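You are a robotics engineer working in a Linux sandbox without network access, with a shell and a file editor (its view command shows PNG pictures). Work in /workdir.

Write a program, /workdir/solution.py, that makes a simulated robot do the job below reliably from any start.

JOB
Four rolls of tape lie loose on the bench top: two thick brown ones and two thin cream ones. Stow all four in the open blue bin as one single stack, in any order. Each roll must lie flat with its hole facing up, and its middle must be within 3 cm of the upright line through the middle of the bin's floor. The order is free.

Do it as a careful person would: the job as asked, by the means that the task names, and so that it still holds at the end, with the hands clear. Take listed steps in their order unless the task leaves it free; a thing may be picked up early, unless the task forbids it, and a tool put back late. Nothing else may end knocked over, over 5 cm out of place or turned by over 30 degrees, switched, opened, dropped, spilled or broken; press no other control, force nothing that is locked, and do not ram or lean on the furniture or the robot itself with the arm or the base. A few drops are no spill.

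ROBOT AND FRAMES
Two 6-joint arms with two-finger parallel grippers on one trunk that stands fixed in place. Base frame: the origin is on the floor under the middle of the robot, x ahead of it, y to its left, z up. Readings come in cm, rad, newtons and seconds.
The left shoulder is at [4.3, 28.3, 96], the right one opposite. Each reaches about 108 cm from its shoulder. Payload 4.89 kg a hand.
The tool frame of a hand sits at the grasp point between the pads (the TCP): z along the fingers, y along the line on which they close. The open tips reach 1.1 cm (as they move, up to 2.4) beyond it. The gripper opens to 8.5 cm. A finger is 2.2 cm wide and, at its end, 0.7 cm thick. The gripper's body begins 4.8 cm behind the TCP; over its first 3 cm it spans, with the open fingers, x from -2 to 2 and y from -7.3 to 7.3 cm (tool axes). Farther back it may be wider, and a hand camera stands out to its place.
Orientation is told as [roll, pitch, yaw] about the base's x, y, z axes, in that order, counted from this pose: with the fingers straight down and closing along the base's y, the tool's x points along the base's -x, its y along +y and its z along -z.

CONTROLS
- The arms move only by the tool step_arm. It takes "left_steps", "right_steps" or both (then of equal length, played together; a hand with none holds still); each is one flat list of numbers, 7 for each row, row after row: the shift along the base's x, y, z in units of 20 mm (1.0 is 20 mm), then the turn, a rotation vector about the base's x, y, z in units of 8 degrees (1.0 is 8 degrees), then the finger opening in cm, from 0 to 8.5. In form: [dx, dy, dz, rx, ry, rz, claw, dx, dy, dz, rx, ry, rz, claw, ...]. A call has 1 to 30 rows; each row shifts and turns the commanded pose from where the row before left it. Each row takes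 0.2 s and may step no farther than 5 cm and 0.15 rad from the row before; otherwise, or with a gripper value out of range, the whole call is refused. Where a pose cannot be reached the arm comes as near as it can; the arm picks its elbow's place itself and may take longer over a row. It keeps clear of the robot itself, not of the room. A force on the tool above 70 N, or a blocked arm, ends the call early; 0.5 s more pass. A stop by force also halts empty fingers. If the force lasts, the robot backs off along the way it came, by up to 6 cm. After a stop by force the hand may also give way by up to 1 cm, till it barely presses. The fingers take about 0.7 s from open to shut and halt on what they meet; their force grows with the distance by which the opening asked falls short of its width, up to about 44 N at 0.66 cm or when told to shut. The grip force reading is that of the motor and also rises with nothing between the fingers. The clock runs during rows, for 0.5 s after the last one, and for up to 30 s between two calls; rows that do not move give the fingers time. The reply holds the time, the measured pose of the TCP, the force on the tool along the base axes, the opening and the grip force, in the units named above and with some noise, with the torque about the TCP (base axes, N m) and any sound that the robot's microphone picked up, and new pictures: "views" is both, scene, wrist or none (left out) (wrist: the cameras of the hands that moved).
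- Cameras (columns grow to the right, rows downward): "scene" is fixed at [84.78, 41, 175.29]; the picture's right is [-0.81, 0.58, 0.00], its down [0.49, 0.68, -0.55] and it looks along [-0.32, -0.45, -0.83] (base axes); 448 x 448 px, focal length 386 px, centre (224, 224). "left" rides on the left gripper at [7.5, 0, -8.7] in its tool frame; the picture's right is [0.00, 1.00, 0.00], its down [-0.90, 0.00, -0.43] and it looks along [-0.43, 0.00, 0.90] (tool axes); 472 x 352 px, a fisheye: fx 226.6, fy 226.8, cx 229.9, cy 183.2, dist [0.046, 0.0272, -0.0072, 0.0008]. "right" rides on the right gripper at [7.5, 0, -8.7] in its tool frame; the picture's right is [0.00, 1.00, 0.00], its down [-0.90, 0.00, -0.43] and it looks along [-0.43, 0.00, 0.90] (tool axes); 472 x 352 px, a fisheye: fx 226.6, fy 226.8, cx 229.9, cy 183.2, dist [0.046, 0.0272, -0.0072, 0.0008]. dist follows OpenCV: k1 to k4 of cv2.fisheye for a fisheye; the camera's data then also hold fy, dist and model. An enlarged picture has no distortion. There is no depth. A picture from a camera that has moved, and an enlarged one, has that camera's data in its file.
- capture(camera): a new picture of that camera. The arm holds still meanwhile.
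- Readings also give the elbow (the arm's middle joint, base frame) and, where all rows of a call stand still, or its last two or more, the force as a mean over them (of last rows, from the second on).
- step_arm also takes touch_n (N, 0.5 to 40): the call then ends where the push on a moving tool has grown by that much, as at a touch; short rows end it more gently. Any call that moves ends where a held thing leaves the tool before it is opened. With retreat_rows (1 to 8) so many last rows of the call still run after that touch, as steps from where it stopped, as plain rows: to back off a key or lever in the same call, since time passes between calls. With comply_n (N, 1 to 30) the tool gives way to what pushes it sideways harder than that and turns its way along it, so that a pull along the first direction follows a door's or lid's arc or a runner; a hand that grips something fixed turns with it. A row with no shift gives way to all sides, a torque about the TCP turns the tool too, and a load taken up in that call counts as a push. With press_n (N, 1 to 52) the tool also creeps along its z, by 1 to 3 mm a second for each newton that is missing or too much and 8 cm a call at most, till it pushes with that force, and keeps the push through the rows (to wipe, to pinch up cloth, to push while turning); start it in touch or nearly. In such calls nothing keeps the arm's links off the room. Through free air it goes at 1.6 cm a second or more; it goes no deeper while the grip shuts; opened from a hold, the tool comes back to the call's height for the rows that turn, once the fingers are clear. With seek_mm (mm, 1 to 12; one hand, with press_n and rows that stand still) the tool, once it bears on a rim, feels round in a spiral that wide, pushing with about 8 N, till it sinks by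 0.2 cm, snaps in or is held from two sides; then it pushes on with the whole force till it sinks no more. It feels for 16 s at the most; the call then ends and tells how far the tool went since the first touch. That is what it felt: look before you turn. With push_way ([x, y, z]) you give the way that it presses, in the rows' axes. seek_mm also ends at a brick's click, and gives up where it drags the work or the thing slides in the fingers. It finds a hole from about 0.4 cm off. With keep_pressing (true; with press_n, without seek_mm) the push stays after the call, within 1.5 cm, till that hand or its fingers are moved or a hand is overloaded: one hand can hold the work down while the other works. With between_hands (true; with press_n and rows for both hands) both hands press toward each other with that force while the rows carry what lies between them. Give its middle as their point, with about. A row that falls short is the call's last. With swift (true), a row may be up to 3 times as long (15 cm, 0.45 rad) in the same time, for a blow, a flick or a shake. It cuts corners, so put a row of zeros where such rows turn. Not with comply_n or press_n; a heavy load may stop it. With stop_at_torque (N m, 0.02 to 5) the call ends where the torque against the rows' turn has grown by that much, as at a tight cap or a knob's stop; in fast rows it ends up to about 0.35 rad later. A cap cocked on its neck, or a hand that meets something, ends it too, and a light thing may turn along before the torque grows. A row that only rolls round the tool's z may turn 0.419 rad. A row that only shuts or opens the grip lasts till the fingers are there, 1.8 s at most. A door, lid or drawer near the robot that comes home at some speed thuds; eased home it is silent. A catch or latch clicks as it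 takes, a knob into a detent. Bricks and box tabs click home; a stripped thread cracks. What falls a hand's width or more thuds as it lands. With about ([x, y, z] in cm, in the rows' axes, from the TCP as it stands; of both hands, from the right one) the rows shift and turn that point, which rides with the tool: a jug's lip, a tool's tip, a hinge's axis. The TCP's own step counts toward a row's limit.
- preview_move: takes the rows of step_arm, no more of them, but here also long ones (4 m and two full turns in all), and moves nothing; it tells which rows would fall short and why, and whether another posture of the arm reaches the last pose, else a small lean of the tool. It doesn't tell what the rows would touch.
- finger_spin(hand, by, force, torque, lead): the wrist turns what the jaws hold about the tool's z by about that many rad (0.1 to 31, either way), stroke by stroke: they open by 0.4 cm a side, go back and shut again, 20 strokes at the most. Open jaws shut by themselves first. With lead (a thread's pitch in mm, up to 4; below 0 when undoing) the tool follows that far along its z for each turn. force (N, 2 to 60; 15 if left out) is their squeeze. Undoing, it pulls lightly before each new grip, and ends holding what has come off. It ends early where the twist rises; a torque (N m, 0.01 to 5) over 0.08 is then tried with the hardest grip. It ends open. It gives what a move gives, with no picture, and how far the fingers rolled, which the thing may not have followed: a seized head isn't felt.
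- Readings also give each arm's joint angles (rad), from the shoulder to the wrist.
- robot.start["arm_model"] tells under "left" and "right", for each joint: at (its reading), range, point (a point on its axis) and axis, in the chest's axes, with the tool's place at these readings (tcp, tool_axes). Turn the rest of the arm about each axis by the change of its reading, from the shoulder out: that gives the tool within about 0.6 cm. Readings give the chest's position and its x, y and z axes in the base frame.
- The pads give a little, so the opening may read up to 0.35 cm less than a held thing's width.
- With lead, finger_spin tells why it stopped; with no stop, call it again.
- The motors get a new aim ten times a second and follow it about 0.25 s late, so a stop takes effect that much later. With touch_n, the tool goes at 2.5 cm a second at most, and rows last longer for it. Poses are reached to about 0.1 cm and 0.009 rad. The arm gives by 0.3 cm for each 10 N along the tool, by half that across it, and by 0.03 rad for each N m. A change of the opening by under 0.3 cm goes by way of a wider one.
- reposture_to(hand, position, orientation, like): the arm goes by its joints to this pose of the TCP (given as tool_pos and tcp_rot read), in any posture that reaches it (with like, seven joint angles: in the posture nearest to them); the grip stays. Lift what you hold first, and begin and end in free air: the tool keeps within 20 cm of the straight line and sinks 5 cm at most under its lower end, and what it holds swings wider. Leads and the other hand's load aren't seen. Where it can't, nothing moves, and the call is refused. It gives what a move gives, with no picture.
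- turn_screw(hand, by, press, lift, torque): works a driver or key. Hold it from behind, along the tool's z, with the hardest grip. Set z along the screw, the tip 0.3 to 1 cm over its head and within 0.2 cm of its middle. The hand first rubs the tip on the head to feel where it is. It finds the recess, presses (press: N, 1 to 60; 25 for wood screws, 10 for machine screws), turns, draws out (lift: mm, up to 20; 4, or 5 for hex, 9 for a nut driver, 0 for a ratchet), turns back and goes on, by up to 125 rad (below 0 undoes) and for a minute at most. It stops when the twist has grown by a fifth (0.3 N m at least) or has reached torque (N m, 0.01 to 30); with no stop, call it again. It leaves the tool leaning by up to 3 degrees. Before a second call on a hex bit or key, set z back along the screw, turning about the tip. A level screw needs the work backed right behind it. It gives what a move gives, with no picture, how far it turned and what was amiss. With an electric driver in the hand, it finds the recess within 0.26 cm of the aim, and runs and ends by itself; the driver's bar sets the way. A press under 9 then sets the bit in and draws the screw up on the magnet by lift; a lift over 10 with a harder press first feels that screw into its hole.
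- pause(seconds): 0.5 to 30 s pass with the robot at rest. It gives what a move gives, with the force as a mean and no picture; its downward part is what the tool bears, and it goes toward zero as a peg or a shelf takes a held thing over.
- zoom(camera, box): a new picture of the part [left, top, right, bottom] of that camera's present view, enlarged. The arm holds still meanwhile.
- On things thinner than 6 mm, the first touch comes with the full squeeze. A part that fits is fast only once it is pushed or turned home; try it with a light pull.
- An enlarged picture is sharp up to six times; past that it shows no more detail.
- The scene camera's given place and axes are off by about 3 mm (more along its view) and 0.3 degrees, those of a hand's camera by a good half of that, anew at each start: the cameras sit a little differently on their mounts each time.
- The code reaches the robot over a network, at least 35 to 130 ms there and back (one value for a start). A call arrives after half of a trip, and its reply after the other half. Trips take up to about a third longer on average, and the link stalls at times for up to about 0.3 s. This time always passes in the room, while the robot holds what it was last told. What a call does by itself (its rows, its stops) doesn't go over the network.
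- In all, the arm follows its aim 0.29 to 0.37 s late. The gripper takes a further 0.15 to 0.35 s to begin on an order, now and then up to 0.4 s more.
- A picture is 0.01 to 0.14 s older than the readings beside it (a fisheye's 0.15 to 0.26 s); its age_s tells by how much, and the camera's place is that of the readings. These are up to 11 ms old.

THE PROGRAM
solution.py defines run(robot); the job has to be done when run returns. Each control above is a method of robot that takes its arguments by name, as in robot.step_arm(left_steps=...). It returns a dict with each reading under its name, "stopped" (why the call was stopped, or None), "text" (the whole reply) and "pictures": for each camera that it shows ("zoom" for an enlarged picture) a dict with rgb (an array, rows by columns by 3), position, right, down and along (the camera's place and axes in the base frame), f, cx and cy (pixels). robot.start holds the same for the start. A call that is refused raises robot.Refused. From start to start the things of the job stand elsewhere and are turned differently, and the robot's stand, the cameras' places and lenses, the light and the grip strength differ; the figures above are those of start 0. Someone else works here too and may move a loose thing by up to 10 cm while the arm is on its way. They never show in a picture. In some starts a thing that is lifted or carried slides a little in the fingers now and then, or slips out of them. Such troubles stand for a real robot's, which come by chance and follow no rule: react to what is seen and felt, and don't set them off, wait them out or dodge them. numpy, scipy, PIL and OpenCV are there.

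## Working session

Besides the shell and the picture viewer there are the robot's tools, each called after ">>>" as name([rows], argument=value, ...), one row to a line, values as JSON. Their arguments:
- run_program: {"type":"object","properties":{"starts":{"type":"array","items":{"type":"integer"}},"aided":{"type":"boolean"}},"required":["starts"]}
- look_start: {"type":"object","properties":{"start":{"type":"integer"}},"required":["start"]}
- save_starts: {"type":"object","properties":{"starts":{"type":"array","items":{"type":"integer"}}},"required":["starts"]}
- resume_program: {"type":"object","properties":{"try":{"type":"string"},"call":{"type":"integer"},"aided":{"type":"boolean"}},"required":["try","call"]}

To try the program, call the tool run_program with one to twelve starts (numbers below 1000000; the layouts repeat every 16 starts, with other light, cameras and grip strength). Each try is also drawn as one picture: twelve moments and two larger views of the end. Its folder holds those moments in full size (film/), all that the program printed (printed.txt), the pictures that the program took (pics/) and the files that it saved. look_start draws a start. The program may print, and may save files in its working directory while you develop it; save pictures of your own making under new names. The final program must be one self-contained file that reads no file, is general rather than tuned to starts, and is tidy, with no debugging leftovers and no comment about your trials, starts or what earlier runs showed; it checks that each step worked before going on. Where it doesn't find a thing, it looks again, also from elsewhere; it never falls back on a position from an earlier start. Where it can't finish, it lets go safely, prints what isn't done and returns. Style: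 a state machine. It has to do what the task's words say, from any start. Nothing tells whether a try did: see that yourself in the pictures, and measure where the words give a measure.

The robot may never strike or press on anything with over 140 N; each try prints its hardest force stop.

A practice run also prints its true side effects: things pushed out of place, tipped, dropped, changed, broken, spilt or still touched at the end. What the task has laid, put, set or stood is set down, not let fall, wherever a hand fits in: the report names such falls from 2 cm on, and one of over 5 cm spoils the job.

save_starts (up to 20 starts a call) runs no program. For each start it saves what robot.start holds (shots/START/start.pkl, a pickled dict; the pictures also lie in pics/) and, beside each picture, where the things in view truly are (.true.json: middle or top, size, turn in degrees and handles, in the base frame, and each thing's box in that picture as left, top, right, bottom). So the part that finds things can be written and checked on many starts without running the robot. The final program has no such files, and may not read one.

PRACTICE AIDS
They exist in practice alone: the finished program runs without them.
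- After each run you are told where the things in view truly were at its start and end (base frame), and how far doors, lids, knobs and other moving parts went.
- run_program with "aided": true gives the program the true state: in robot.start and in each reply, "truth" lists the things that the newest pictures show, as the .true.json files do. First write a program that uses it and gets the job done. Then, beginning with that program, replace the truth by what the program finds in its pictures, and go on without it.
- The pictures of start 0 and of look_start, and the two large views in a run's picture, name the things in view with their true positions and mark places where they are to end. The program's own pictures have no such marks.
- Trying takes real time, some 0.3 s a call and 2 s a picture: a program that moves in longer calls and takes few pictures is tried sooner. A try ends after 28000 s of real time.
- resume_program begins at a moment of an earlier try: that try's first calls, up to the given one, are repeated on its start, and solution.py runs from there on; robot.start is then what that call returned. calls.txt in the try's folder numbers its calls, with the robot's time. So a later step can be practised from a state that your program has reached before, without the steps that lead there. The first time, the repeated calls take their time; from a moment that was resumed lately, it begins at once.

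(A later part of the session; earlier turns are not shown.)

```bash
cd /workdir; cut -c1-230 runs/006_start0/log.txt; echo; grep -n -B3 -A12 slipped runs/006_start2/log.txt | cut -c1-230
```

```text
#3 t5 survey -> FIND_BIN [0.1s] 
#11 t23 find_bin -> FIND_ROLLS [2.2s] bin [71.4, -4.0] 38 true [71.3, -4.1] 38
#11 t23 find_rolls -> CHOOSE [12.5s] stack  loose 4.8@[60.6, -31.8, 92.4]/0 4.8@[59.4, 22.9, 92.4]/0 1.9@[78.6, -30.3, 91.0]/0 1.9@[73.1, 21.7, 91.0]/0
#11 t23 choose -> APPROACH [3.4s] right 4.8@[60.6, -31.8, 92.4]/0 w1.55 d3.2 slope 10 cost 3.1 direct True
#14 t49 approach -> AIM [0.0s] 
#16 t52 aim -> GRASP [0.8s] 4.8@[60.5, -31.9, 92.4]/0(err [0.1, -0.0, 0.0] true tilt 0)
#19 t58 grasp -> LIFT [0.6s] 4.8@[60.5, -31.9, 92.4]/0(err [0.3, -0.0, -0.1] true tilt 1) depth 3.0 w 1.7
#21 t62 lift -> CARRY [0.6s] 4.8@[61.5, -31.8, 107.9]/0(err [0.2, -0.0, -0.1] true tilt 1) depth 3.0 w 1.7
#23 t67 carry -> PLACE [0.9s] 4.8@[71.4, -4.0, 107.9]/0(err [0.1, -0.1, -0.1] true tilt 1) depth 3.0 w 1.7 put 4.8@[71.4, -4.0, 92.8]/0 cost 1.5 stack True
     #26 r t78.8 n26 {'touch_n': 3} [73.6, -0.18, 94.61] w 1.7 F [0.0, 0.2, -0.4] stopped in row 17 (right hand): the force on the tool change 
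#27 t80 place -> RELEASE [0.5s] 4.8@[71.4, -4.0, 92.8]/0(err [0.2, -0.2, -0.1] true tilt 1) depth 3.0 w 1.7
#31 t87 release -> CHOOSE [0.7s] stack 4.8@[71.3, -3.9, 92.8]/0(err [0.0, -0.1, 0.0] true tilt 0) loose 4.8@[59.4, 22.9, 92.4]/0 1.9@[78.6, -30.3, 91.0]/0 1.9@[73.1, 21.7, 91.0]/0
#31 t87 choose -> APPROACH [0.2s] left 4.8@[59.4, 22.9, 92.4]/0 w1.55 d3.2 slope 0 cost 0.9 direct True
#34 t99 approach -> AIM [0.0s] 
#36 t102 aim -> GRASP [0.9s] 4.8@[59.4, 22.7, 92.4]/0(err [-0.0, -0.1, 0.0] true tilt 0)
#39 t108 grasp -> LIFT [0.8s] 4.8@[59.4, 22.7, 92.4]/0(err [-0.0, -0.1, -0.0] true tilt 0) depth 3.2 w 1.6
#41 t112 lift -> CARRY [0.8s] 4.8@[59.3, 23.0, 107.9]/0(err [-0.1, -0.0, -0.0] true tilt 0) depth 3.2 w 1.6
#43 t116 carry -> PLACE [0.8s] 4.8@[71.3, -4.1, 107.2]/0(err [0.1, -0.1, -0.3] true tilt 0) depth 2.5 w 1.58 put 4.8@[71.4, -4.0, 97.6]/0 cost 0.2 stack True
     #46 l t127.0 n26 {'touch_n': 3} [73.71, -0.04, 99.59] w 1.58 F [-0.9, -0.2, 0.2] stopped in row 18 (left hand): the force on the tool changed 
#47 t128 place -> RELEASE [0.7s] 4.8@[71.5, -3.9, 97.3]/0(err [0.1, -0.1, -0.3] true tilt 0) depth 2.5 w 1.58
#51 t135 release -> CHOOSE [0.7s] stack 4.8@[71.3, -3.9, 92.8]/0 4.8@[71.4, -3.9, 97.6]/0(err [0.0, -0.1, 0.0] true tilt 0) loose 1.9@[78.6, -30.3, 91.0]/0 1.9@[73.1, 21.7, 91.0]/0
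#51 t135 choose -> APPROACH [0.1s] left 1.9@[73.1, 21.7, 91.0]/0 w1.55 d1.65 slope 0 cost 0.4 direct True
#53 t143 approach -> AIM [0.0s] 
#55 t146 aim -> GRASP [0.5s] 1.9@[73.1, 21.7, 91.0]/0(err [0.0, -0.0, -0.0] true tilt 0)
#58 t152 grasp -> LIFT [0.6s] 1.9@[73.1, 21.7, 90.9]/0(err [0.0, -0.0, -0.1] true tilt 0) depth 1.6 w 1.62
#60 t155 lift -> CARRY [0.5s] 1.9@[73.2, 21.7, 106.3]/0(err [0.1, -0.0, -0.1] true tilt 0) depth 1.6 w 1.62
#62 t160 carry -> PLACE [0.6s] 1.9@[71.4, -3.9, 106.5]/0(err [0.0, 0.0, -0.0] true tilt 0) depth 1.6 w 1.62 put 1.9@[71.4, -4.0, 101.0]/0 cost 0.1 stack True
     #65 l t167.2 n26 {'touch_n': 3} [72.93, 0.08, 102.74] w 1.62 F [0.1, 0.7, 0.5] stopped in row 16 (left hand): the force on the tool changed 
#66 t168 place -> RELEASE [0.5s] 1.9@[71.4, -4.0, 101.0]/0(err [0.0, -0.0, -0.0] true tilt 0) depth 1.6 w 1.62
#70 t174 release -> CHOOSE [0.4s] stack 4.8@[71.3, -3.9, 92.8]/0 4.8@[71.4, -3.9, 97.6]/0 1.9@[71.4, -4.1, 101.0]/0(err [0.0, -0.1, -0.0] true tilt 0) loose 1.9@[78.6, -30.3, 91.0]/0
#70 t174 choose -> APPROACH [0.1s] right 1.9@[78.6, -30.3, 91.0]/0 w1.55 d1.65 slope 0 cost 0.5 direct True
#73 t188 approach -> AIM [0.0s] 
#75 t191 aim -> GRASP [0.7s] 1.9@[78.6, -30.4, 91.0]/0(err [0.1, -0.0, -0.0] true tilt 0)
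#78 t197 grasp -> LIFT [0.6s] 1.9@[78.6, -30.4, 91.0]/0(err [0.0, -0.0, -0.0] true tilt 0) depth 1.6 w 1.65
     #79 r t199.6 n7 {} [78.48, -25.89, 107.88] w 0.0 F [0.5, -0.1, -0.2] stopped in row 7 (right hand): the held thing left the tool; 
  >> The cream roll slipped out of the fingers; looking for it.
#79 t200 lift -> RECOVER [0.0s] 
#80 t202 recover -> SURVEY [0.0s] 
#83 t207 survey -> FIND_BIN [0.2s] 
#91 t224 find_bin -> FIND_ROLLS [2.5s] bin [71.4, -4.0] 38 true [71.3, -4.1] 38
#91 t224 find_rolls -> CHOOSE [4.8s] stack 4.8@[71.3, -3.9, 92.8]/0 4.8@[71.4, -3.9, 97.6]/0 1.9@[71.5, -3.9, 101.0]/0(err [0.1, 0.1, -0.0] true tilt 0) loose 1.9@[79.0, -30.1, 91.0]/0
#91 t224 choose -> APPROACH [0.1s] right 1.9@[79.0, -30.1, 91.0]/0 w1.55 d1.65 slope 0 cost 0.5 direct True
#94 t241 approach -> AIM [0.0s] 
#96 t244 aim -> GRASP [0.5s] 1.9@[79.0, -30.2, 91.0]/0(err [0.1, -0.1, -0.0] true tilt 0)
#99 t249 grasp -> LIFT [0.5s] 1.9@[79.0, -30.2, 91.0]/0(err [-0.1, 0.0, -0.0] true tilt 0) depth 1.7 w 1.57
#101 t253 lift -> CARRY [0.6s] 1.9@[78.8, -30.1, 106.5]/0(err [-0.1, 0.0, 0.0] true tilt 0) depth 1.7 w 1.57
#103 t258 carry -> PLACE [0.8s] 1.9@[71.5, -3.8, 108.0]/0(err [-0.2, 0.1, -0.0] true tilt 0) depth 1.7 w 1.57 put 1.9@[71.5, -3.9, 102.8]/0 cost 0.3 stack True
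     #106 r t265.3 n26 {'touch_n': 3} [72.43, 0.32, 104.58] w 1.57 F [-0.2, 1.3, 0.1] stopped in row 14 (right hand): the force on the tool change 
#107 t266 place -> RELEASE [0.6s] 1.9@[71.6, -3.9, 102.9]/0(err [-0.1, 0.1, -0.0] true tilt 0) depth 1.7 w 1.57
#111 t272 release -> CHOOSE [0.8s] stack 4.8@[71.3, -3.9, 92.8]/0 4.8@[71.4, -3.9, 97.6]/0 1.9@[71.5, -3.9, 101.0]/0 1.9@[71.8, -4.1, 102.9]/0(err [0.1, -0.1, -0.0] true tilt 0) loose 
#111 t272 choose -> SURVEY [0.0s] 
#114 t279 survey -> FIND_BIN [0.2s] 
#122 t297 find_bin -> FIND_ROLLS [2.7s] bin [71.4, -4.0] 38 true [71.3, -4.1] 38
#122 t297 find_rolls -> CHOOSE [2.1s] stack 4.8@[71.3, -3.9, 92.8]/0 4.8@[71.4, -3.9, 97.6]/0 1.9@[71.5, -3.9, 101.0]/0 1.9@[71.9, -3.9, 102.9]/0(err [0.2, 0.1, -0.0] true tilt 0) loose 
#122 t297 choose -> FINISH [0.0s] 
#122 t297 recover -> SURVEY [0.0s] 
  >> Done: the four rolls are stacked in the bin.
#123 t303 finish -> None [0.0s] 

15-#36 t99 aim -> GRASP [0.8s] 4.8@[66.4, 33.1, 92.4]/0(err [-0.1, 0.0, 0.0] true tilt 0)
16-#39 t105 grasp -> LIFT [0.6s] 4.8@[66.4, 33.1, 92.4]/0(err [0.1, -0.1, 0.0] true tilt 0) depth 3.1 w 1.65
17-     #40 l t107.5 n7 {} [66.52, 28.8, 109.41] w 0.02 F [0.0, 0.3, -0.2]  ['heard: thud']
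18:  >> The brown roll slipped out of the fingers; looking for it.
19-#40 t108 lift -> RECOVER [0.0s] 
20-#40 t108 recover -> SURVEY [0.0s] 
21-#43 t114 survey -> FIND_BIN [0.2s] 
22-#51 t132 find_bin -> FIND_ROLLS [2.4s] bin [70.1, -4.9] 72 true [70.1, -4.9] 72
23-#51 t132 find_rolls -> CHOOSE [10.2s] stack 4.8@[69.9, -4.8, 92.8]/0(err [0.0, -0.2, 0.0] true tilt 0) loose 4.8@[68.4, 35.4, 92.4]/0 1.9@[66.4, 16.2, 91.0]/0 1.9@[102.9, -27.9, 91.0]/0
24-#51 t132 choose -> APPROACH [0.2s] left 4.8@[68.4, 35.4, 92.4]/0 w1.55 d3.2 slope 0 cost 1.4 direct True
25-#53 t150 approach -> AIM [0.0s] 
26-#55 t153 aim -> GRASP [0.7s] 4.8@[68.4, 35.3, 92.4]/0(err [0.0, 0.0, 0.0] true tilt 0)
27-#58 t158 grasp -> LIFT [0.6s] 4.8@[68.4, 35.3, 92.4]/0(err [0.1, 0.1, 0.0] true tilt 0) depth 3.1 w 1.58
28-#60 t162 lift -> CARRY [0.7s] 4.8@[68.6, 35.5, 107.7]/0(err [0.1, 0.1, 0.0] true tilt 0) depth 3.1 w 1.58
29-#62 t167 carry -> PLACE [0.9s] 4.8@[70.0, -4.8, 108.0]/0(err [0.2, -0.0, -0.0] true tilt 0) depth 3.1 w 1.58 put 4.8@[70.0, -4.8, 97.6]/0 cost 0.2 stack True
30-     #65 l t177.2 n26 {'touch_n': 3} [67.68, -8.66, 99.25] w 1.58 F [0.4, -0.4, 0.4] stopped in row 16 (left hand): the force on the tool changed 
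```

View /workdir/runs/006_start0/film.png

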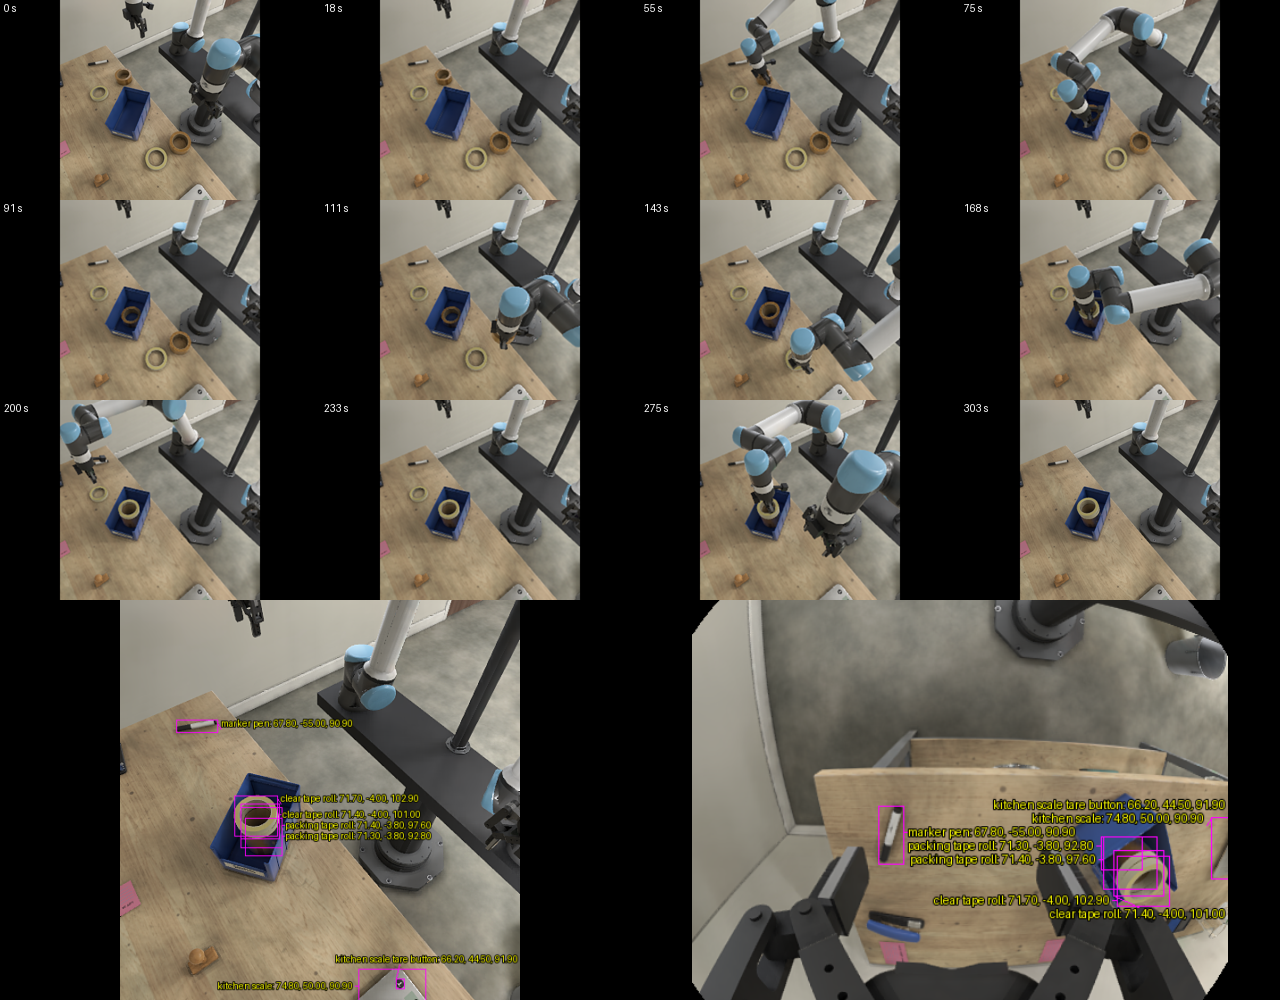

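>>> run_program(starts=[33,35,36,37,38,39,40,42,43,44,45,47], aided=true)

```text
start 33: the program ran to its end; ended at 413 s after 159 calls; force stops 0; side effects: none; picture: runs/007_start33/film.png
truly, at the start (base frame, cm): packing tape roll middle [66.6, 37.5, 92.4], turned 19.0 degrees; blue bin top [76.3, -5.2, 90.4], turned -72.0 degrees; packing tape roll middle [60.6, -29.0, 92.4], turned 11.0 degrees; clear tape roll middle [98.0, -36.0, 91.0], turned -64.0 degrees; clear tape roll middle [90.9, 30.0, 91.0], turned -38.0 degrees; parts bin middle [76.3, -5.2, 96.2], turned -72.0 degrees; kitchen scale tare button middle [66.2, 49.5, 91.9], slid to -0.0 (shut 0.0, open 0.2); marker pen middle [67.8, -50.0, 90.9], turned -20.0 degrees
truly, at the end (base frame, cm): packing tape roll middle [76.0, -5.5, 97.6], turned 83.0 degrees; packing tape roll middle [75.7, -5.5, 92.8], turned 46.0 degrees; clear tape roll middle [76.5, -5.4, 102.9], turned -81.0 degrees; clear tape roll middle [75.8, -5.7, 101.0], turned -82.0 degrees; kitchen scale tare button middle [66.2, 49.5, 91.9], slid to -0.0 (shut 0.0, open 0.2); marker pen middle [67.8, -50.0, 90.9], turned -20.0 degrees
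truly, parts that move: kitchen scale tare button slides from 0 (shut) to 2 (open) mm: -0 at the start, -0 to -0 on the way, -0 at the end; stapler arm turns from 0 (shut) to 9 (open) degrees: -0 at the start, -0 to -0 on the way, -0 at the end
Done: the four rolls are stacked in the bin.

start 35: the program ran to its end; ended at 462 s after 178 calls; force stops 0; side effects: none; picture: runs/007_start35/film.png
truly, at the start (base frame, cm): packing tape roll middle [74.9, 33.3, 92.4], turned 90.0 degrees; blue bin top [85.0, 5.7, 90.4], turned 90.0 degrees; packing tape roll middle [73.4, -11.8, 92.4], turned -115.0 degrees; clear tape roll middle [71.6, -37.1, 91.0], turned 82.0 degrees; clear tape roll middle [83.1, 20.4, 91.0], turned -83.0 degrees; kitchen scale tare button middle [66.2, 49.5, 91.9], slid to -0.0 (shut 0.0, open 0.2); parts bin middle [85.0, 5.7, 96.2], turned 90.0 degrees; marker pen middle [67.8, -50.0, 90.9], turned -20.0 degrees
truly, at the end (base frame, cm): packing tape roll middle [86.0, 5.8, 97.6], turned -37.0 degrees; blue bin top [85.0, 5.7, 90.4], turned 90.0 degrees; packing tape roll middle [86.4, 5.8, 92.8], turned -151.0 degrees; clear tape roll middle [85.4, 6.5, 102.9], turned 138.0 degrees; clear tape roll middle [85.4, 6.3, 101.0], turned -78.0 degrees; kitchen scale tare button middle [66.2, 49.5, 91.9], slid to -0.0 (shut 0.0, open 0.2); marker pen middle [67.8, -50.0, 90.9], turned -20.0 degrees
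truly, parts that move: kitchen scale tare button slides from 0 (shut) to 2 (open) mm: -0 at the start, -0 to -0 on the way, -0 at the end; stapler arm turns from 0 (shut) to 9 (open) degrees: -0 at the start, -0 to -0 on the way, -0 at the end
The brown roll isn't where it was; looking again.
The cream roll isn't safely held; putting it back.
The cream roll slipped out of the fingers; looking for it.
Done: the four rolls are stacked in the bin.

start 36: the program ran to its end; ended at 335 s after 136 calls; force stops 0; side effects: none; picture: runs/007_start36/film.png
truly, at the start (base frame, cm): packing tape roll middle [60.1, 25.1, 92.4], turned -66.0 degrees; blue bin top [66.7, -2.6, 90.4], turned -123.0 degrees; packing tape roll middle [64.9, -26.9, 92.4], turned 119.0 degrees; clear tape roll middle [97.2, -26.7, 91.0], turned -171.0 degrees; clear tape roll middle [79.7, 28.8, 91.0], turned -69.0 degrees; parts bin middle [66.7, -2.6, 96.2], turned -123.0 degrees; kitchen scale tare button middle [66.2, 44.5, 91.9], slid to -0.0 (shut 0.0, open 0.2)
truly, at the end (base frame, cm): packing tape roll middle [66.7, -2.6, 97.6], turned -36.0 degrees; packing tape roll middle [66.6, -2.9, 92.8], turned -160.0 degrees; clear tape roll middle [66.8, -2.8, 102.9], turned -137.0 degrees; clear tape roll middle [66.8, -2.6, 101.0], turned -51.0 degrees; kitchen scale tare button middle [66.2, 44.5, 91.9], slid to -0.0 (shut 0.0, open 0.2); marker pen middle [67.8, -55.0, 90.9], turned -20.0 degrees; kitchen scale middle [74.8, 50.0, 90.9], turned -90.0 degrees
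truly, parts that move: kitchen scale tare button slides from 0 (shut) to 2 (open) mm: -0 at the start, -0 to -0 on the way, -0 at the end; stapler arm turns from 0 (shut) to 9 (open) degrees: -0 at the start, -0 to -0 on the way, -0 at the end
The brown roll isn't where it was; looking again.
The cream roll isn't safely held; putting it back.
Done: the four rolls are stacked in the bin.

start 37: the program ran to its end; ended at 322 s after 124 calls; force stops 0; side effects: none; picture: runs/007_start37/film.png
truly, at the start (base frame, cm): packing tape roll middle [63.4, 7.0, 92.4], turned -132.0 degrees; packing tape roll middle [72.9, -37.3, 92.4], turned -37.0 degrees; clear tape roll middle [90.0, -25.8, 91.0], turned -34.0 degrees; clear tape roll middle [99.1, 23.8, 91.0], turned -109.0 degrees; kitchen scale tare button middle [66.2, 44.5, 91.9], slid to -0.0 (shut 0.0, open 0.2); kitchen scale middle [74.8, 50.0, 90.9], turned -90.0 degrees
truly, at the end (base frame, cm): packing tape roll middle [86.1, -3.4, 92.8], turned -137.0 degrees; packing tape roll middle [86.2, -3.5, 97.6], turned -44.0 degrees; clear tape roll middle [86.3, -3.2, 101.0], turned -42.0 degrees; clear tape roll middle [85.9, -3.5, 102.9], turned -122.0 degrees; kitchen scale tare button middle [66.2, 44.5, 91.9], slid to -0.0 (shut 0.0, open 0.2); marker pen middle [67.8, -55.0, 90.9], turned -20.0 degrees
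truly, parts that move: kitchen scale tare button slides from 0 (shut) to 2 (open) mm: -0 at the start, -0 to -0 on the way, -0 at the end; stapler arm turns from 0 (shut) to 9 (open) degrees: -0 at the start, -0 to -0 on the way, -0 at the end
The cream roll isn't where it was; looking again.
Done: the four rolls are stacked in the bin.

start 38: the program ran to its end; ended at 451 s after 168 calls; force stops 0; side effects: none; picture: runs/007_start38/film.png
truly, at the start (base frame, cm): packing tape roll middle [71.4, 31.1, 92.4], turned 33.0 degrees; blue bin top [83.7, -1.6, 90.4], turned 28.0 degrees; packing tape roll middle [78.4, -40.8, 92.4], turned -148.0 degrees; clear tape roll middle [80.5, -22.4, 91.0], turned -175.0 degrees; clear tape roll middle [92.1, 32.0, 91.0], turned -32.0 degrees; marker pen middle [67.8, -55.0, 90.9], turned -20.0 degrees; kitchen scale tare button middle [66.2, 44.5, 91.9], slid to -0.0 (shut 0.0, open 0.2); right dispatch bench drawer middle [74.6, -27.9, 77.8], slid to 0.0 (shut 0.0, open 41.5); parts bin middle [83.7, -1.6, 96.2], turned 28.0 degrees; kitchen scale middle [74.8, 50.0, 90.9], turned -90.0 degrees; stapler arm middle [94.8, -57.1, 94.1], turned to -0.0 degrees (shut 0.0, open 9.0)
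truly, at the end (base frame, cm): packing tape roll middle [83.2, -1.8, 97.6], turned 28.0 degrees; packing tape roll middle [83.5, -1.8, 92.8], turned -122.0 degrees; clear tape roll middle [83.3, -1.5, 101.0], turned 178.0 degrees; clear tape roll middle [83.3, -1.1, 102.9], turned -30.0 degrees; kitchen scale tare button middle [66.2, 44.5, 91.9], slid to -0.0 (shut 0.0, open 0.2); marker pen middle [67.8, -55.0, 90.9], turned -20.0 degrees; kitchen scale middle [74.8, 50.0, 90.9], turned -90.0 degrees
truly, parts that move: kitchen scale tare button slides from 0 (shut) to 2 (open) mm: -0 at the start, -0 to -0 on the way, -0 at the end; right dispatch bench drawer slides from 0 (shut) to 415 (open) mm: 0 at the start, 0 to 0 on the way, 0 at the end; stapler arm turns from 0 (shut) to 9 (open) degrees: -0 at the start, -0 to -0 on the way, -0 at the end
The brown roll isn't where it was; looking again.
The brown roll isn't safely held; putting it back.
Done: the four rolls are stacked in the bin.

start 39: the program ran to its end; ended at 257 s after 105 calls; force stops 0; side effects: none; picture: runs/007_start39/film.png
truly, at the start (base frame, cm): packing tape roll middle [62.8, 29.2, 92.4], turned -88.0 degrees; blue bin top [76.7, -14.8, 90.4], turned -111.0 degrees; packing tape roll middle [59.5, -41.1, 92.4], turned 9.0 degrees; clear tape roll middle [81.6, -37.3, 91.0], turned 93.0 degrees; clear tape roll middle [64.3, 10.8, 91.0], turned 121.0 degrees; parts bin middle [76.7, -14.8, 96.2], turned -111.0 degrees
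truly, at the end (base frame, cm): packing tape roll middle [76.2, -14.2, 97.6], turned -32.0 degrees; packing tape roll middle [75.4, -14.1, 92.8], turned -56.0 degrees; clear tape roll middle [76.4, -14.5, 102.9], turned 111.0 degrees; clear tape roll middle [76.4, -14.6, 101.0], turned 120.0 degrees; kitchen scale tare button middle [66.2, 39.5, 91.9], slid to -0.0 (shut 0.0, open 0.2); kitchen scale middle [74.8, 45.0, 90.9], turned -90.0 degrees; marker pen middle [67.8, -60.0, 90.9], turned -20.0 degrees
truly, parts that move: kitchen scale tare button slides from 0 (shut) to 2 (open) mm: -0 at the start, -0 to -0 on the way, -0 at the end; stapler arm turns from 0 (shut) to 9 (open) degrees: -0 at the start, -0 to -0 on the way, -0 at the end
The brown roll isn't where it was; looking again.
Done: the four rolls are stacked in the bin.

start 40: the program ran to its end; ended at 319 s after 126 calls; force stops 0; side effects: none; picture: runs/007_start40/film.png
truly, at the start (base frame, cm): packing tape roll middle [64.0, 28.0, 92.4], turned 161.0 degrees; blue bin top [72.4, -20.1, 90.4], turned 99.0 degrees; packing tape roll middle [64.2, -38.6, 92.4], turned 50.0 degrees; clear tape roll middle [92.1, -38.6, 91.0], turned 103.0 degrees; clear tape roll middle [80.5, 12.2, 91.0], turned 54.0 degrees; parts bin middle [72.4, -20.1, 96.2], turned 99.0 degrees; kitchen scale tare button middle [66.2, 39.5, 91.9], slid to -0.0 (shut 0.0, open 0.2); marker pen middle [67.8, -60.0, 90.9], turned -20.0 degrees
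truly, at the end (base frame, cm): packing tape roll middle [72.4, -19.7, 97.6], turned 105.0 degrees; packing tape roll middle [72.4, -19.8, 92.8], turned 4.0 degrees; clear tape roll middle [72.6, -19.7, 101.0], turned 78.0 degrees; clear tape roll middle [72.7, -19.5, 102.9], turned 100.0 degrees; kitchen scale tare button middle [66.2, 39.5, 91.9], slid to -0.0 (shut 0.0, open 0.2); kitchen scale middle [74.8, 45.0, 90.9], turned -90.0 degrees; marker pen middle [67.8, -60.0, 90.9], turned -20.0 degrees
truly, parts that move: kitchen scale tare button slides from 0 (shut) to 2 (open) mm: -0 at the start, -0 to -0 on the way, -0 at the end; stapler arm turns from 0 (shut) to 9 (open) degrees: -0 at the start, -0 to -0 on the way, -0 at the end
The brown roll isn't where it was; looking again.
The brown roll didn't come to rest where it should; lifting it again.
Done: the four rolls are stacked in the bin.

start 42: the program ran to its end; ended at 254 s after 102 calls; force stops 0; side effects: none; picture: runs/007_start42/film.png
truly, at the start (base frame, cm): packing tape roll middle [60.8, 25.1, 92.4], turned -92.0 degrees; blue bin top [73.8, 1.3, 90.4], turned -174.0 degrees; packing tape roll middle [65.3, -33.0, 92.4], turned 84.0 degrees; clear tape roll middle [101.4, -24.5, 91.0], turned -102.0 degrees; clear tape roll middle [84.7, 22.8, 91.0], turned 105.0 degrees; kitchen scale tare button middle [66.2, 44.5, 91.9], slid to -0.0 (shut 0.0, open 0.2); parts bin middle [73.8, 1.3, 96.2], turned -174.0 degrees
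truly, at the end (base frame, cm): packing tape roll middle [73.6, 1.4, 97.6], turned -111.0 degrees; packing tape roll middle [73.6, 1.4, 92.8], turned 114.0 degrees; clear tape roll middle [73.8, 0.8, 102.9], turned -68.0 degrees; clear tape roll middle [73.6, 1.0, 101.0], turned 96.0 degrees; kitchen scale tare button middle [66.2, 44.5, 91.9], slid to -0.0 (shut 0.0, open 0.2); marker pen middle [67.8, -55.0, 90.9], turned -20.0 degrees; kitchen scale middle [74.8, 50.0, 90.9], turned -90.0 degrees
truly, parts that move: kitchen scale tare button slides from 0 (shut) to 2 (open) mm: -0 at the start, -0 to -0 on the way, -0 at the end; stapler arm turns from 0 (shut) to 9 (open) degrees: -0 at the start, -0 to -0 on the way, -0 at the end
Done: the four rolls are stacked in the bin.

start 43: the program ran to its end; ended at 435 s after 170 calls; force stops 0; side effects: none; picture: runs/007_start43/film.png
truly, at the start (base frame, cm): packing tape roll middle [63.8, 23.1, 92.4], turned 180.0 degrees; blue bin top [78.3, -1.3, 90.4], turned 103.0 degrees; packing tape roll middle [77.8, -33.6, 92.4], turned -121.0 degrees; clear tape roll middle [81.0, -19.7, 91.0], turned -180.0 degrees; clear tape roll middle [89.3, 24.5, 91.0], turned 104.0 degrees; kitchen scale tare button middle [66.2, 44.5, 91.9], slid to -0.0 (shut 0.0, open 0.2); parts bin middle [78.3, -1.3, 96.2], turned 103.0 degrees; kitchen scale middle [74.8, 50.0, 90.9], turned -90.0 degrees; marker pen middle [67.8, -55.0, 90.9], turned -20.0 degrees
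truly, at the end (base frame, cm): packing tape roll middle [78.7, -1.4, 92.8], turned 120.0 degrees; packing tape roll middle [78.7, -1.2, 97.6], turned -159.0 degrees; clear tape roll middle [78.7, -1.1, 101.0], turned 139.0 degrees; clear tape roll middle [78.7, -1.1, 102.9], turned 151.0 degrees; kitchen scale tare button middle [66.2, 44.5, 91.9], slid to -0.0 (shut 0.0, open 0.2); marker pen middle [67.8, -55.0, 90.9], turned -20.0 degrees
truly, parts that move: kitchen scale tare button slides from 0 (shut) to 2 (open) mm: -0 at the start, -0 to -0 on the way, -0 at the end; stapler arm turns from 0 (shut) to 9 (open) degrees: -0 at the start, -0 to -0 on the way, -0 at the end
The brown roll slipped out of the fingers; looking for it.
The brown roll slipped out of the fingers; looking for it.
The cream roll isn't where it was; looking again.
The cream roll slipped out of the fingers; looking for it.
Done: the four rolls are stacked in the bin.

start 44: the program ran to its end; ended at 274 s after 107 calls; force stops 0; side effects: none; picture: runs/007_start44/film.png
truly, at the start (base frame, cm): packing tape roll middle [61.4, 18.0, 92.4], turned -144.0 degrees; packing tape roll middle [61.0, -33.5, 92.4], turned 75.0 degrees; clear tape roll middle [76.6, -17.0, 91.0], turned 155.0 degrees; clear tape roll middle [92.5, 32.9, 91.0], turned 135.0 degrees; kitchen scale tare button middle [66.2, 49.5, 91.9], slid to -0.0 (shut 0.0, open 0.2); marker pen middle [67.8, -50.0, 90.9], turned -20.0 degrees
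truly, at the end (base frame, cm): packing tape roll middle [87.1, 0.2, 92.8], turned 114.0 degrees; packing tape roll middle [87.0, -0.1, 97.6], turned 19.0 degrees; clear tape roll middle [86.9, -0.1, 101.0], turned -164.0 degrees; clear tape roll middle [87.2, -0.3, 102.9], turned 74.0 degrees; kitchen scale tare button middle [66.2, 49.5, 91.9], slid to -0.0 (shut 0.0, open 0.2); marker pen middle [67.8, -50.0, 90.9], turned -20.0 degrees
truly, parts that move: kitchen scale tare button slides from 0 (shut) to 2 (open) mm: -0 at the start, -0 to -0 on the way, -0 at the end; stapler arm turns from 0 (shut) to 9 (open) degrees: -0 at the start, -0 to -0 on the way, -0 at the end
The cream roll isn't where it was; looking again.
Done: the four rolls are stacked in the bin.

start 45: the program ran to its end; ended at 258 s after 105 calls; force stops 0; side effects: none; picture: runs/007_start45/film.png
truly, at the start (base frame, cm): packing tape roll middle [69.0, 22.0, 92.4], turned 148.0 degrees; packing tape roll middle [69.7, -22.6, 92.4], turned -55.0 degrees; clear tape roll middle [98.8, -37.4, 91.0], turned 106.0 degrees; clear tape roll middle [94.2, 16.1, 91.0], turned -108.0 degrees; kitchen scale tare button middle [66.2, 39.5, 91.9], slid to -0.0 (shut 0.0, open 0.2); kitchen scale middle [74.8, 45.0, 90.9], turned -90.0 degrees; parts bin middle [75.0, -2.6, 96.2], turned -97.0 degrees; left dispatch bench drawer middle [74.6, 32.9, 77.8], slid to 0.0 (shut 0.0, open 41.5)
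truly, at the end (base frame, cm): packing tape roll middle [74.5, -2.9, 97.6], turned 91.0 degrees; packing tape roll middle [74.6, -2.4, 92.8], turned -1.0 degrees; clear tape roll middle [74.7, -2.4, 102.9], turned 178.0 degrees; clear tape roll middle [74.6, -2.6, 101.0], turned -171.0 degrees; kitchen scale tare button middle [66.2, 39.5, 91.9], slid to -0.0 (shut 0.0, open 0.2); marker pen middle [67.8, -60.0, 90.9], turned -20.0 degrees; kitchen scale middle [74.8, 45.0, 90.9], turned -90.0 degrees
truly, parts that move: kitchen scale tare button slides from 0 (shut) to 2 (open) mm: -0 at the start, -0 to -0 on the way, -0 at the end; left dispatch bench drawer slides from 0 (shut) to 415 (open) mm: 0 at the start, 0 to 0 on the way, 0 at the end; stapler arm turns from 0 (shut) to 9 (open) degrees: -0 at the start, -0 to -0 on the way, -0 at the end
The brown roll isn't where it was; looking again.
Done: the four rolls are stacked in the bin.

start 47: the program ran to its end; ended at 1742 s after 526 calls; force stops 0; side effects: brown tape tipped; picture: runs/007_start47/film.png
truly, at the start (base frame, cm): packing tape roll middle [68.4, 4.7, 92.4], turned -86.0 degrees; blue bin top [77.5, -14.0, 90.4], turned -115.0 degrees; packing tape roll middle [60.5, -34.3, 92.4], turned 65.0 degrees; clear tape roll middle [79.3, -35.3, 91.0], turned 104.0 degrees; clear tape roll middle [90.5, 19.1, 91.0], turned 4.0 degrees; kitchen scale tare button middle [66.2, 39.5, 91.9], slid to -0.0 (shut 0.0, open 0.2); marker pen middle [67.8, -60.0, 90.9], turned -20.0 degrees; parts bin middle [77.5, -14.0, 96.2], turned -115.0 degrees; kitchen scale middle [74.8, 45.0, 90.9], turned -90.0 degrees
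truly, at the end (base frame, cm): packing tape roll middle [75.7, -16.1, 96.1], turned 3.0 degrees; packing tape roll middle [60.5, -34.3, 92.4], turned 65.0 degrees; clear tape roll middle [79.3, -35.3, 91.0], turned 104.0 degrees; clear tape roll middle [90.5, 19.1, 91.0], turned 4.0 degrees; kitchen scale tare button middle [66.2, 39.5, 91.9], slid to -0.0 (shut 0.0, open 0.2); kitchen scale middle [74.8, 45.0, 90.9], turned -90.0 degrees; marker pen middle [67.8, -60.0, 90.9], turned -20.0 degrees
truly, parts that move: kitchen scale tare button slides from 0 (shut) to 2 (open) mm: -0 at the start, -0 to -0 on the way, -0 at the end
The brown roll slipped out of the fingers; looking for it.
The brown roll isn't where it was; looking again.
The brown roll isn't where it was; looking again.
The brown roll isn't where it was; looking again.
The brown roll isn't where it was; looking again.
The brown roll isn't where it was; looking again.
The brown roll isn't where it was; looking again.
The brown roll isn't where it was; looking again.
The brown roll isn't where it was; looking again.
The brown roll isn't where it was; looking again.
The brown roll isn't where it was; looking again.
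The brown roll isn't where it was; looking again.
The brown roll isn't where it was; looking again.
The brown roll isn't where it was; looking again.
The brown roll isn't where it was; looking again.
The brown roll isn't where it was; looking again.
The brown roll isn't where it was; looking again.
The brown roll isn't where it was; looking again.
The brown roll isn't where it was; looking again.
The brown roll isn't where it was; looking again.
The brown roll isn't where it was; looking again.
The brown roll isn't where it was; looking again.
The brown roll isn't where it was; looking again.
The brown roll isn't where it was; looking again.
The brown roll isn't where it was; looking again.
The brown roll isn't where it was; looking again.
The brown roll isn't where it was; looking again.
The brown roll isn't where it was; looking again.
The brown roll isn't where it was; looking again.
The brown roll isn't where it was; looking again.
Not done: 4 of the rolls not stacked, 0 of them not found.
```

```bash
cd /workdir; head -45 runs/007_start47/log.txt | cut -c1-220; ls runs/007_start47 | head -30 | tr '\n' ' '
```

```text
#3 t5 survey -> FIND_BIN [0.2s] 
#10 t18 find_bin -> FIND_ROLLS [2.5s] bin [77.3, -13.9] 155 true [77.5, -14.0] 155
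#10 t18 find_rolls -> CHOOSE [14.1s] stack  loose 4.8@[68.3, 4.8, 92.4]/0 4.8@[60.5, -34.4, 92.4]/0 1.9@[79.3, -35.4, 91.0]/0 1.9@[90.4, 19.2, 91.0]/0
#10 t18 choose -> APPROACH [5.3s] right 4.8@[68.3, 4.8, 92.4]/0 w1.55 d3.2 slope 10 cost 3.5 direct True
#12 t45 approach -> AIM [0.0s] 
#14 t48 aim -> GRASP [1.0s] 4.8@[68.4, 4.7, 92.4]/0(err [-0.0, -0.0, 0.0] true tilt 0)
#17 t54 grasp -> LIFT [0.7s] 4.8@[68.4, 4.7, 92.4]/0(err [0.2, 0.2, 0.0] true tilt 0) depth 3.0 w 1.72
#19 t58 lift -> CARRY [0.8s] 4.8@[68.5, 5.6, 107.6]/2(err [-0.1, -0.0, 0.1] true tilt 2) depth 2.6 w 1.72
     #21 r t61.9 n2 {'views': 'wrist'} [73.13, -13.84, 109.98] w 0.0 F [0.3, 0.7, -0.1] stopped in row 1 (right hand): the held thing left the tool; 
  >> The brown roll slipped out of the fingers; looking for it.
#21 t62 carry -> RECOVER [0.1s] 
#21 t62 recover -> SURVEY [0.0s] 
#24 t69 survey -> FIND_BIN [0.2s] 
#31 t82 find_bin -> FIND_ROLLS [3.0s] bin [77.2, -14.2] 155 true [77.4, -14.3] 155
#31 t82 find_rolls -> CHOOSE [14.6s] stack  loose 4.8@[60.5, -34.4, 92.4]/0 4.8@[75.7, -16.1, 96.1]/59 1.9@[79.3, -35.3, 91.0]/0 1.9@[90.4, 19.2, 91.0]/0
#31 t82 choose -> APPROACH [1.6s] left 4.8@[75.7, -16.1, 96.1]/59 w1.55 d3.2 slope 29 cost 7.5 direct True
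#34 t111 approach -> AIM [0.0s] 
  >> The brown roll isn't where it was; looking again.
#38 t117 aim -> SURVEY [2.2s] 4.8@[75.7, -16.1, 96.1]/59(err [-0.0, -0.0, -0.0] true tilt 121)
#41 t126 survey -> FIND_BIN [0.1s] 
#48 t138 find_bin -> FIND_ROLLS [2.5s] bin [77.2, -14.2] 155 true [77.4, -14.3] 155
#48 t138 find_rolls -> CHOOSE [13.1s] stack  loose 4.8@[60.4, -34.4, 92.4]/0 4.8@[75.7, -16.1, 96.1]/59 1.9@[79.3, -35.3, 91.0]/0 1.9@[90.3, 19.2, 91.0]/0
#48 t138 choose -> APPROACH [2.0s] left 4.8@[75.7, -16.1, 96.1]/59 w1.55 d3.2 slope 29 cost 7.5 direct True
#51 t168 approach -> AIM [0.0s] 
  >> The brown roll isn't where it was; looking again.
#55 t175 aim -> SURVEY [2.4s] 4.8@[75.7, -16.1, 96.1]/59(err [-0.0, -0.0, -0.0] true tilt 121)
#58 t184 survey -> FIND_BIN [0.1s] 
#65 t196 find_bin -> FIND_ROLLS [2.2s] bin [77.2, -14.2] 155 true [77.4, -14.3] 155
#65 t196 find_rolls -> CHOOSE [14.5s] stack  loose 4.8@[60.4, -34.4, 92.4]/0 4.8@[75.6, -16.1, 96.1]/59 1.9@[79.3, -35.4, 91.0]/0 1.9@[90.3, 19.2, 91.0]/0
#65 t196 choose -> APPROACH [1.5s] left 4.8@[75.6, -16.1, 96.1]/59 w1.55 d3.2 slope 29 cost 7.4 direct True
#68 t225 approach -> AIM [0.0s] 
  >> The brown roll isn't where it was; looking again.
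#72 t231 aim -> SURVEY [2.1s] 4.8@[75.6, -16.1, 96.1]/59(err [-0.1, -0.0, 0.0] true tilt 121)
#75 t240 survey -> FIND_BIN [0.2s] 
#82 t252 find_bin -> FIND_ROLLS [2.5s] bin [77.2, -14.2] 155 true [77.4, -14.3] 155
#82 t252 find_rolls -> CHOOSE [12.1s] stack  loose 4.8@[60.5, -34.4, 92.4]/0 4.8@[75.7, -16.1, 96.1]/59 1.9@[79.3, -35.4, 91.0]/0 1.9@[90.4, 19.2, 91.0]/0
#82 t252 choose -> APPROACH [1.2s] left 4.8@[75.7, -16.1, 96.1]/59 w1.55 d3.2 slope 29 cost 7.1 direct True
#85 t278 approach -> AIM [0.0s] 
  >> The brown roll isn't where it was; looking again.
#89 t285 aim -> SURVEY [2.6s] 4.8@[75.7, -16.1, 96.1]/59(err [-0.0, -0.0, -0.0] true tilt 121)
#92 t294 survey -> FIND_BIN [0.1s] 
#99 t308 find_bin -> FIND_ROLLS [2.6s] bin [77.2, -14.3] 155 true [77.4, -14.3] 155
#99 t308 find_rolls -> CHOOSE [13.3s] stack  loose 4.8@[60.5, -34.4, 92.4]/0 4.8@[75.7, -16.1, 96.0]/59 1.9@[79.3, -35.4, 91.0]/0 1.9@[90.4, 19.2, 91.0]/0
#99 t308 choose -> APPROACH [1.5s] left 4.8@[75.7, -16.1, 96.0]/59 w1.55 d3.2 slope 29 cost 7.6 direct True
#102 t336 approach -> AIM [0.0s] 
003_survey.pkl 006_find_bin.pkl 008_find_bin.pkl 010_find_bin.pkl 013_aim.pkl 017_grasp.pkl 019_lift.pkl 021_carry.pkl 024_survey.pkl 027_find_bin.pkl 029_find_bin.pkl 031_find_bin.pkl 035_aim.pkl 038_aim.pkl 041_survey.pkl 044_find_bin.pkl 046_find_bin.pkl 048_find_bin.pkl 052_aim.pkl 055_aim.pkl 058_survey.pkl 061_find_bin.pkl 063_find_bin.pkl 065_find_bin.pkl 069_aim.pkl 072_aim.pkl 075_survey.pkl 078_find_bin.pkl 080_find_bin.pkl 082_find_bin.pkl 
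```

```bash
cd /workdir; for s in 33 38 40; do echo == $s; grep -v -e "choose ->" -e "approach ->" -e "survey ->" -e "touch_n': 3" runs/007_start$s/log.txt | cut -c1-200 | grep -n -B3 -A4 -e "safely" -e "come to rest" -e "release -> SURVEY" -e "touch_n': 5" -e "touch_n': 12"; done
```

```text
== 33
== 38
16-#67 t194 find_rolls -> CHOOSE [12.0s] stack 4.8@[83.2, -1.6, 92.8]/0(err [-0.3, 0.2, 0.0] true tilt 0) loose 4.8@[71.2, 30.9, 92.4]/0 1.9@[80.2, -22.2, 91.0]/0 1.9@[91.8, 32.0, 91.0]/0
17-#72 t221 aim -> GRASP [0.8s] 4.8@[71.3, 31.1, 92.4]/0(err [-0.1, -0.0, 0.0] true tilt 0)
18-#75 t227 grasp -> LIFT [0.6s] 4.8@[71.3, 31.1, 92.4]/0(err [0.0, 0.2, 0.0] true tilt 0) depth 3.2 w 1.7
19:  >> The brown roll isn't safely held; putting it back.
20-#77 t231 lift -> PLACE [0.7s] 4.8@[71.3, 31.2, 107.5]/0(err [-0.1, -0.2, -0.4] true tilt 0) depth 2.8 w 1.7
21-#81 t244 place -> RELEASE [0.8s] 4.8@[71.0, 30.8, 92.0]/0(err [-0.1, -0.1, -0.4] true tilt 0) depth 2.8 w 1.7
22-#83 t248 release -> RECOVER [0.0s] stack 4.8@[83.2, -1.6, 92.8]/0(err [-0.3, 0.2, 0.0] true tilt 0) loose 1.9@[80.2, -22.2, 91.0]/0 1.9@[91.8, 32.0, 91.0]/0
23-#84 t250 recover -> SURVEY [0.0s] 
== 40
9-#38 t120 grasp -> LIFT [0.8s] 4.8@[66.3, -44.2, 92.4]/0(err [0.2, -0.1, 0.0] true tilt 0) depth 3.0 w 1.73
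10-#40 t124 lift -> CARRY [1.0s] 4.8@[67.1, -44.4, 107.6]/0(err [0.1, -0.0, -0.0] true tilt 0) depth 3.0 w 1.73
11-#42 t128 carry -> PLACE [1.1s] 4.8@[72.8, -20.2, 107.9]/0(err [0.1, -0.3, 0.0] true tilt 3) depth 3.0 w 1.67 put 4.8@[72.5, -20.0, 92.8]/0 cost 1.9 stack True
12:  >> The brown roll didn't come to rest where it should; lifting it again.
13-#46 t145 place -> CARRY [0.8s] 4.8@[72.5, -20.1, 107.8]/0(err [0.5, -0.5, 13.4] true tilt 3) depth 3.0 w 1.67
14-#48 t147 carry -> PLACE [0.9s] 4.8@[72.5, -20.0, 107.8]/0(err [0.1, -0.2, -0.1] true tilt 3) depth 3.0 w 1.67 put 4.8@[72.5, -20.0, 92.8]/0 cost 1.9 stack True
15-#52 t159 place -> RELEASE [0.7s] 4.8@[72.4, -20.0, 93.0]/0(err [0.1, -0.2, 0.0] true tilt 3) depth 3.0 w 1.67
16-#56 t166 release -> CHOOSE [0.6s] stack 4.8@[72.4, -19.8, 92.8]/0(err [0.0, 0.0, 0.0] true tilt 0) loose 4.8@[64.0, 28.0, 92.4]/0 1.9@[80.6, 12.5, 91.0]/0 1.9@[92.1, -38.7, 91.0]/0
```

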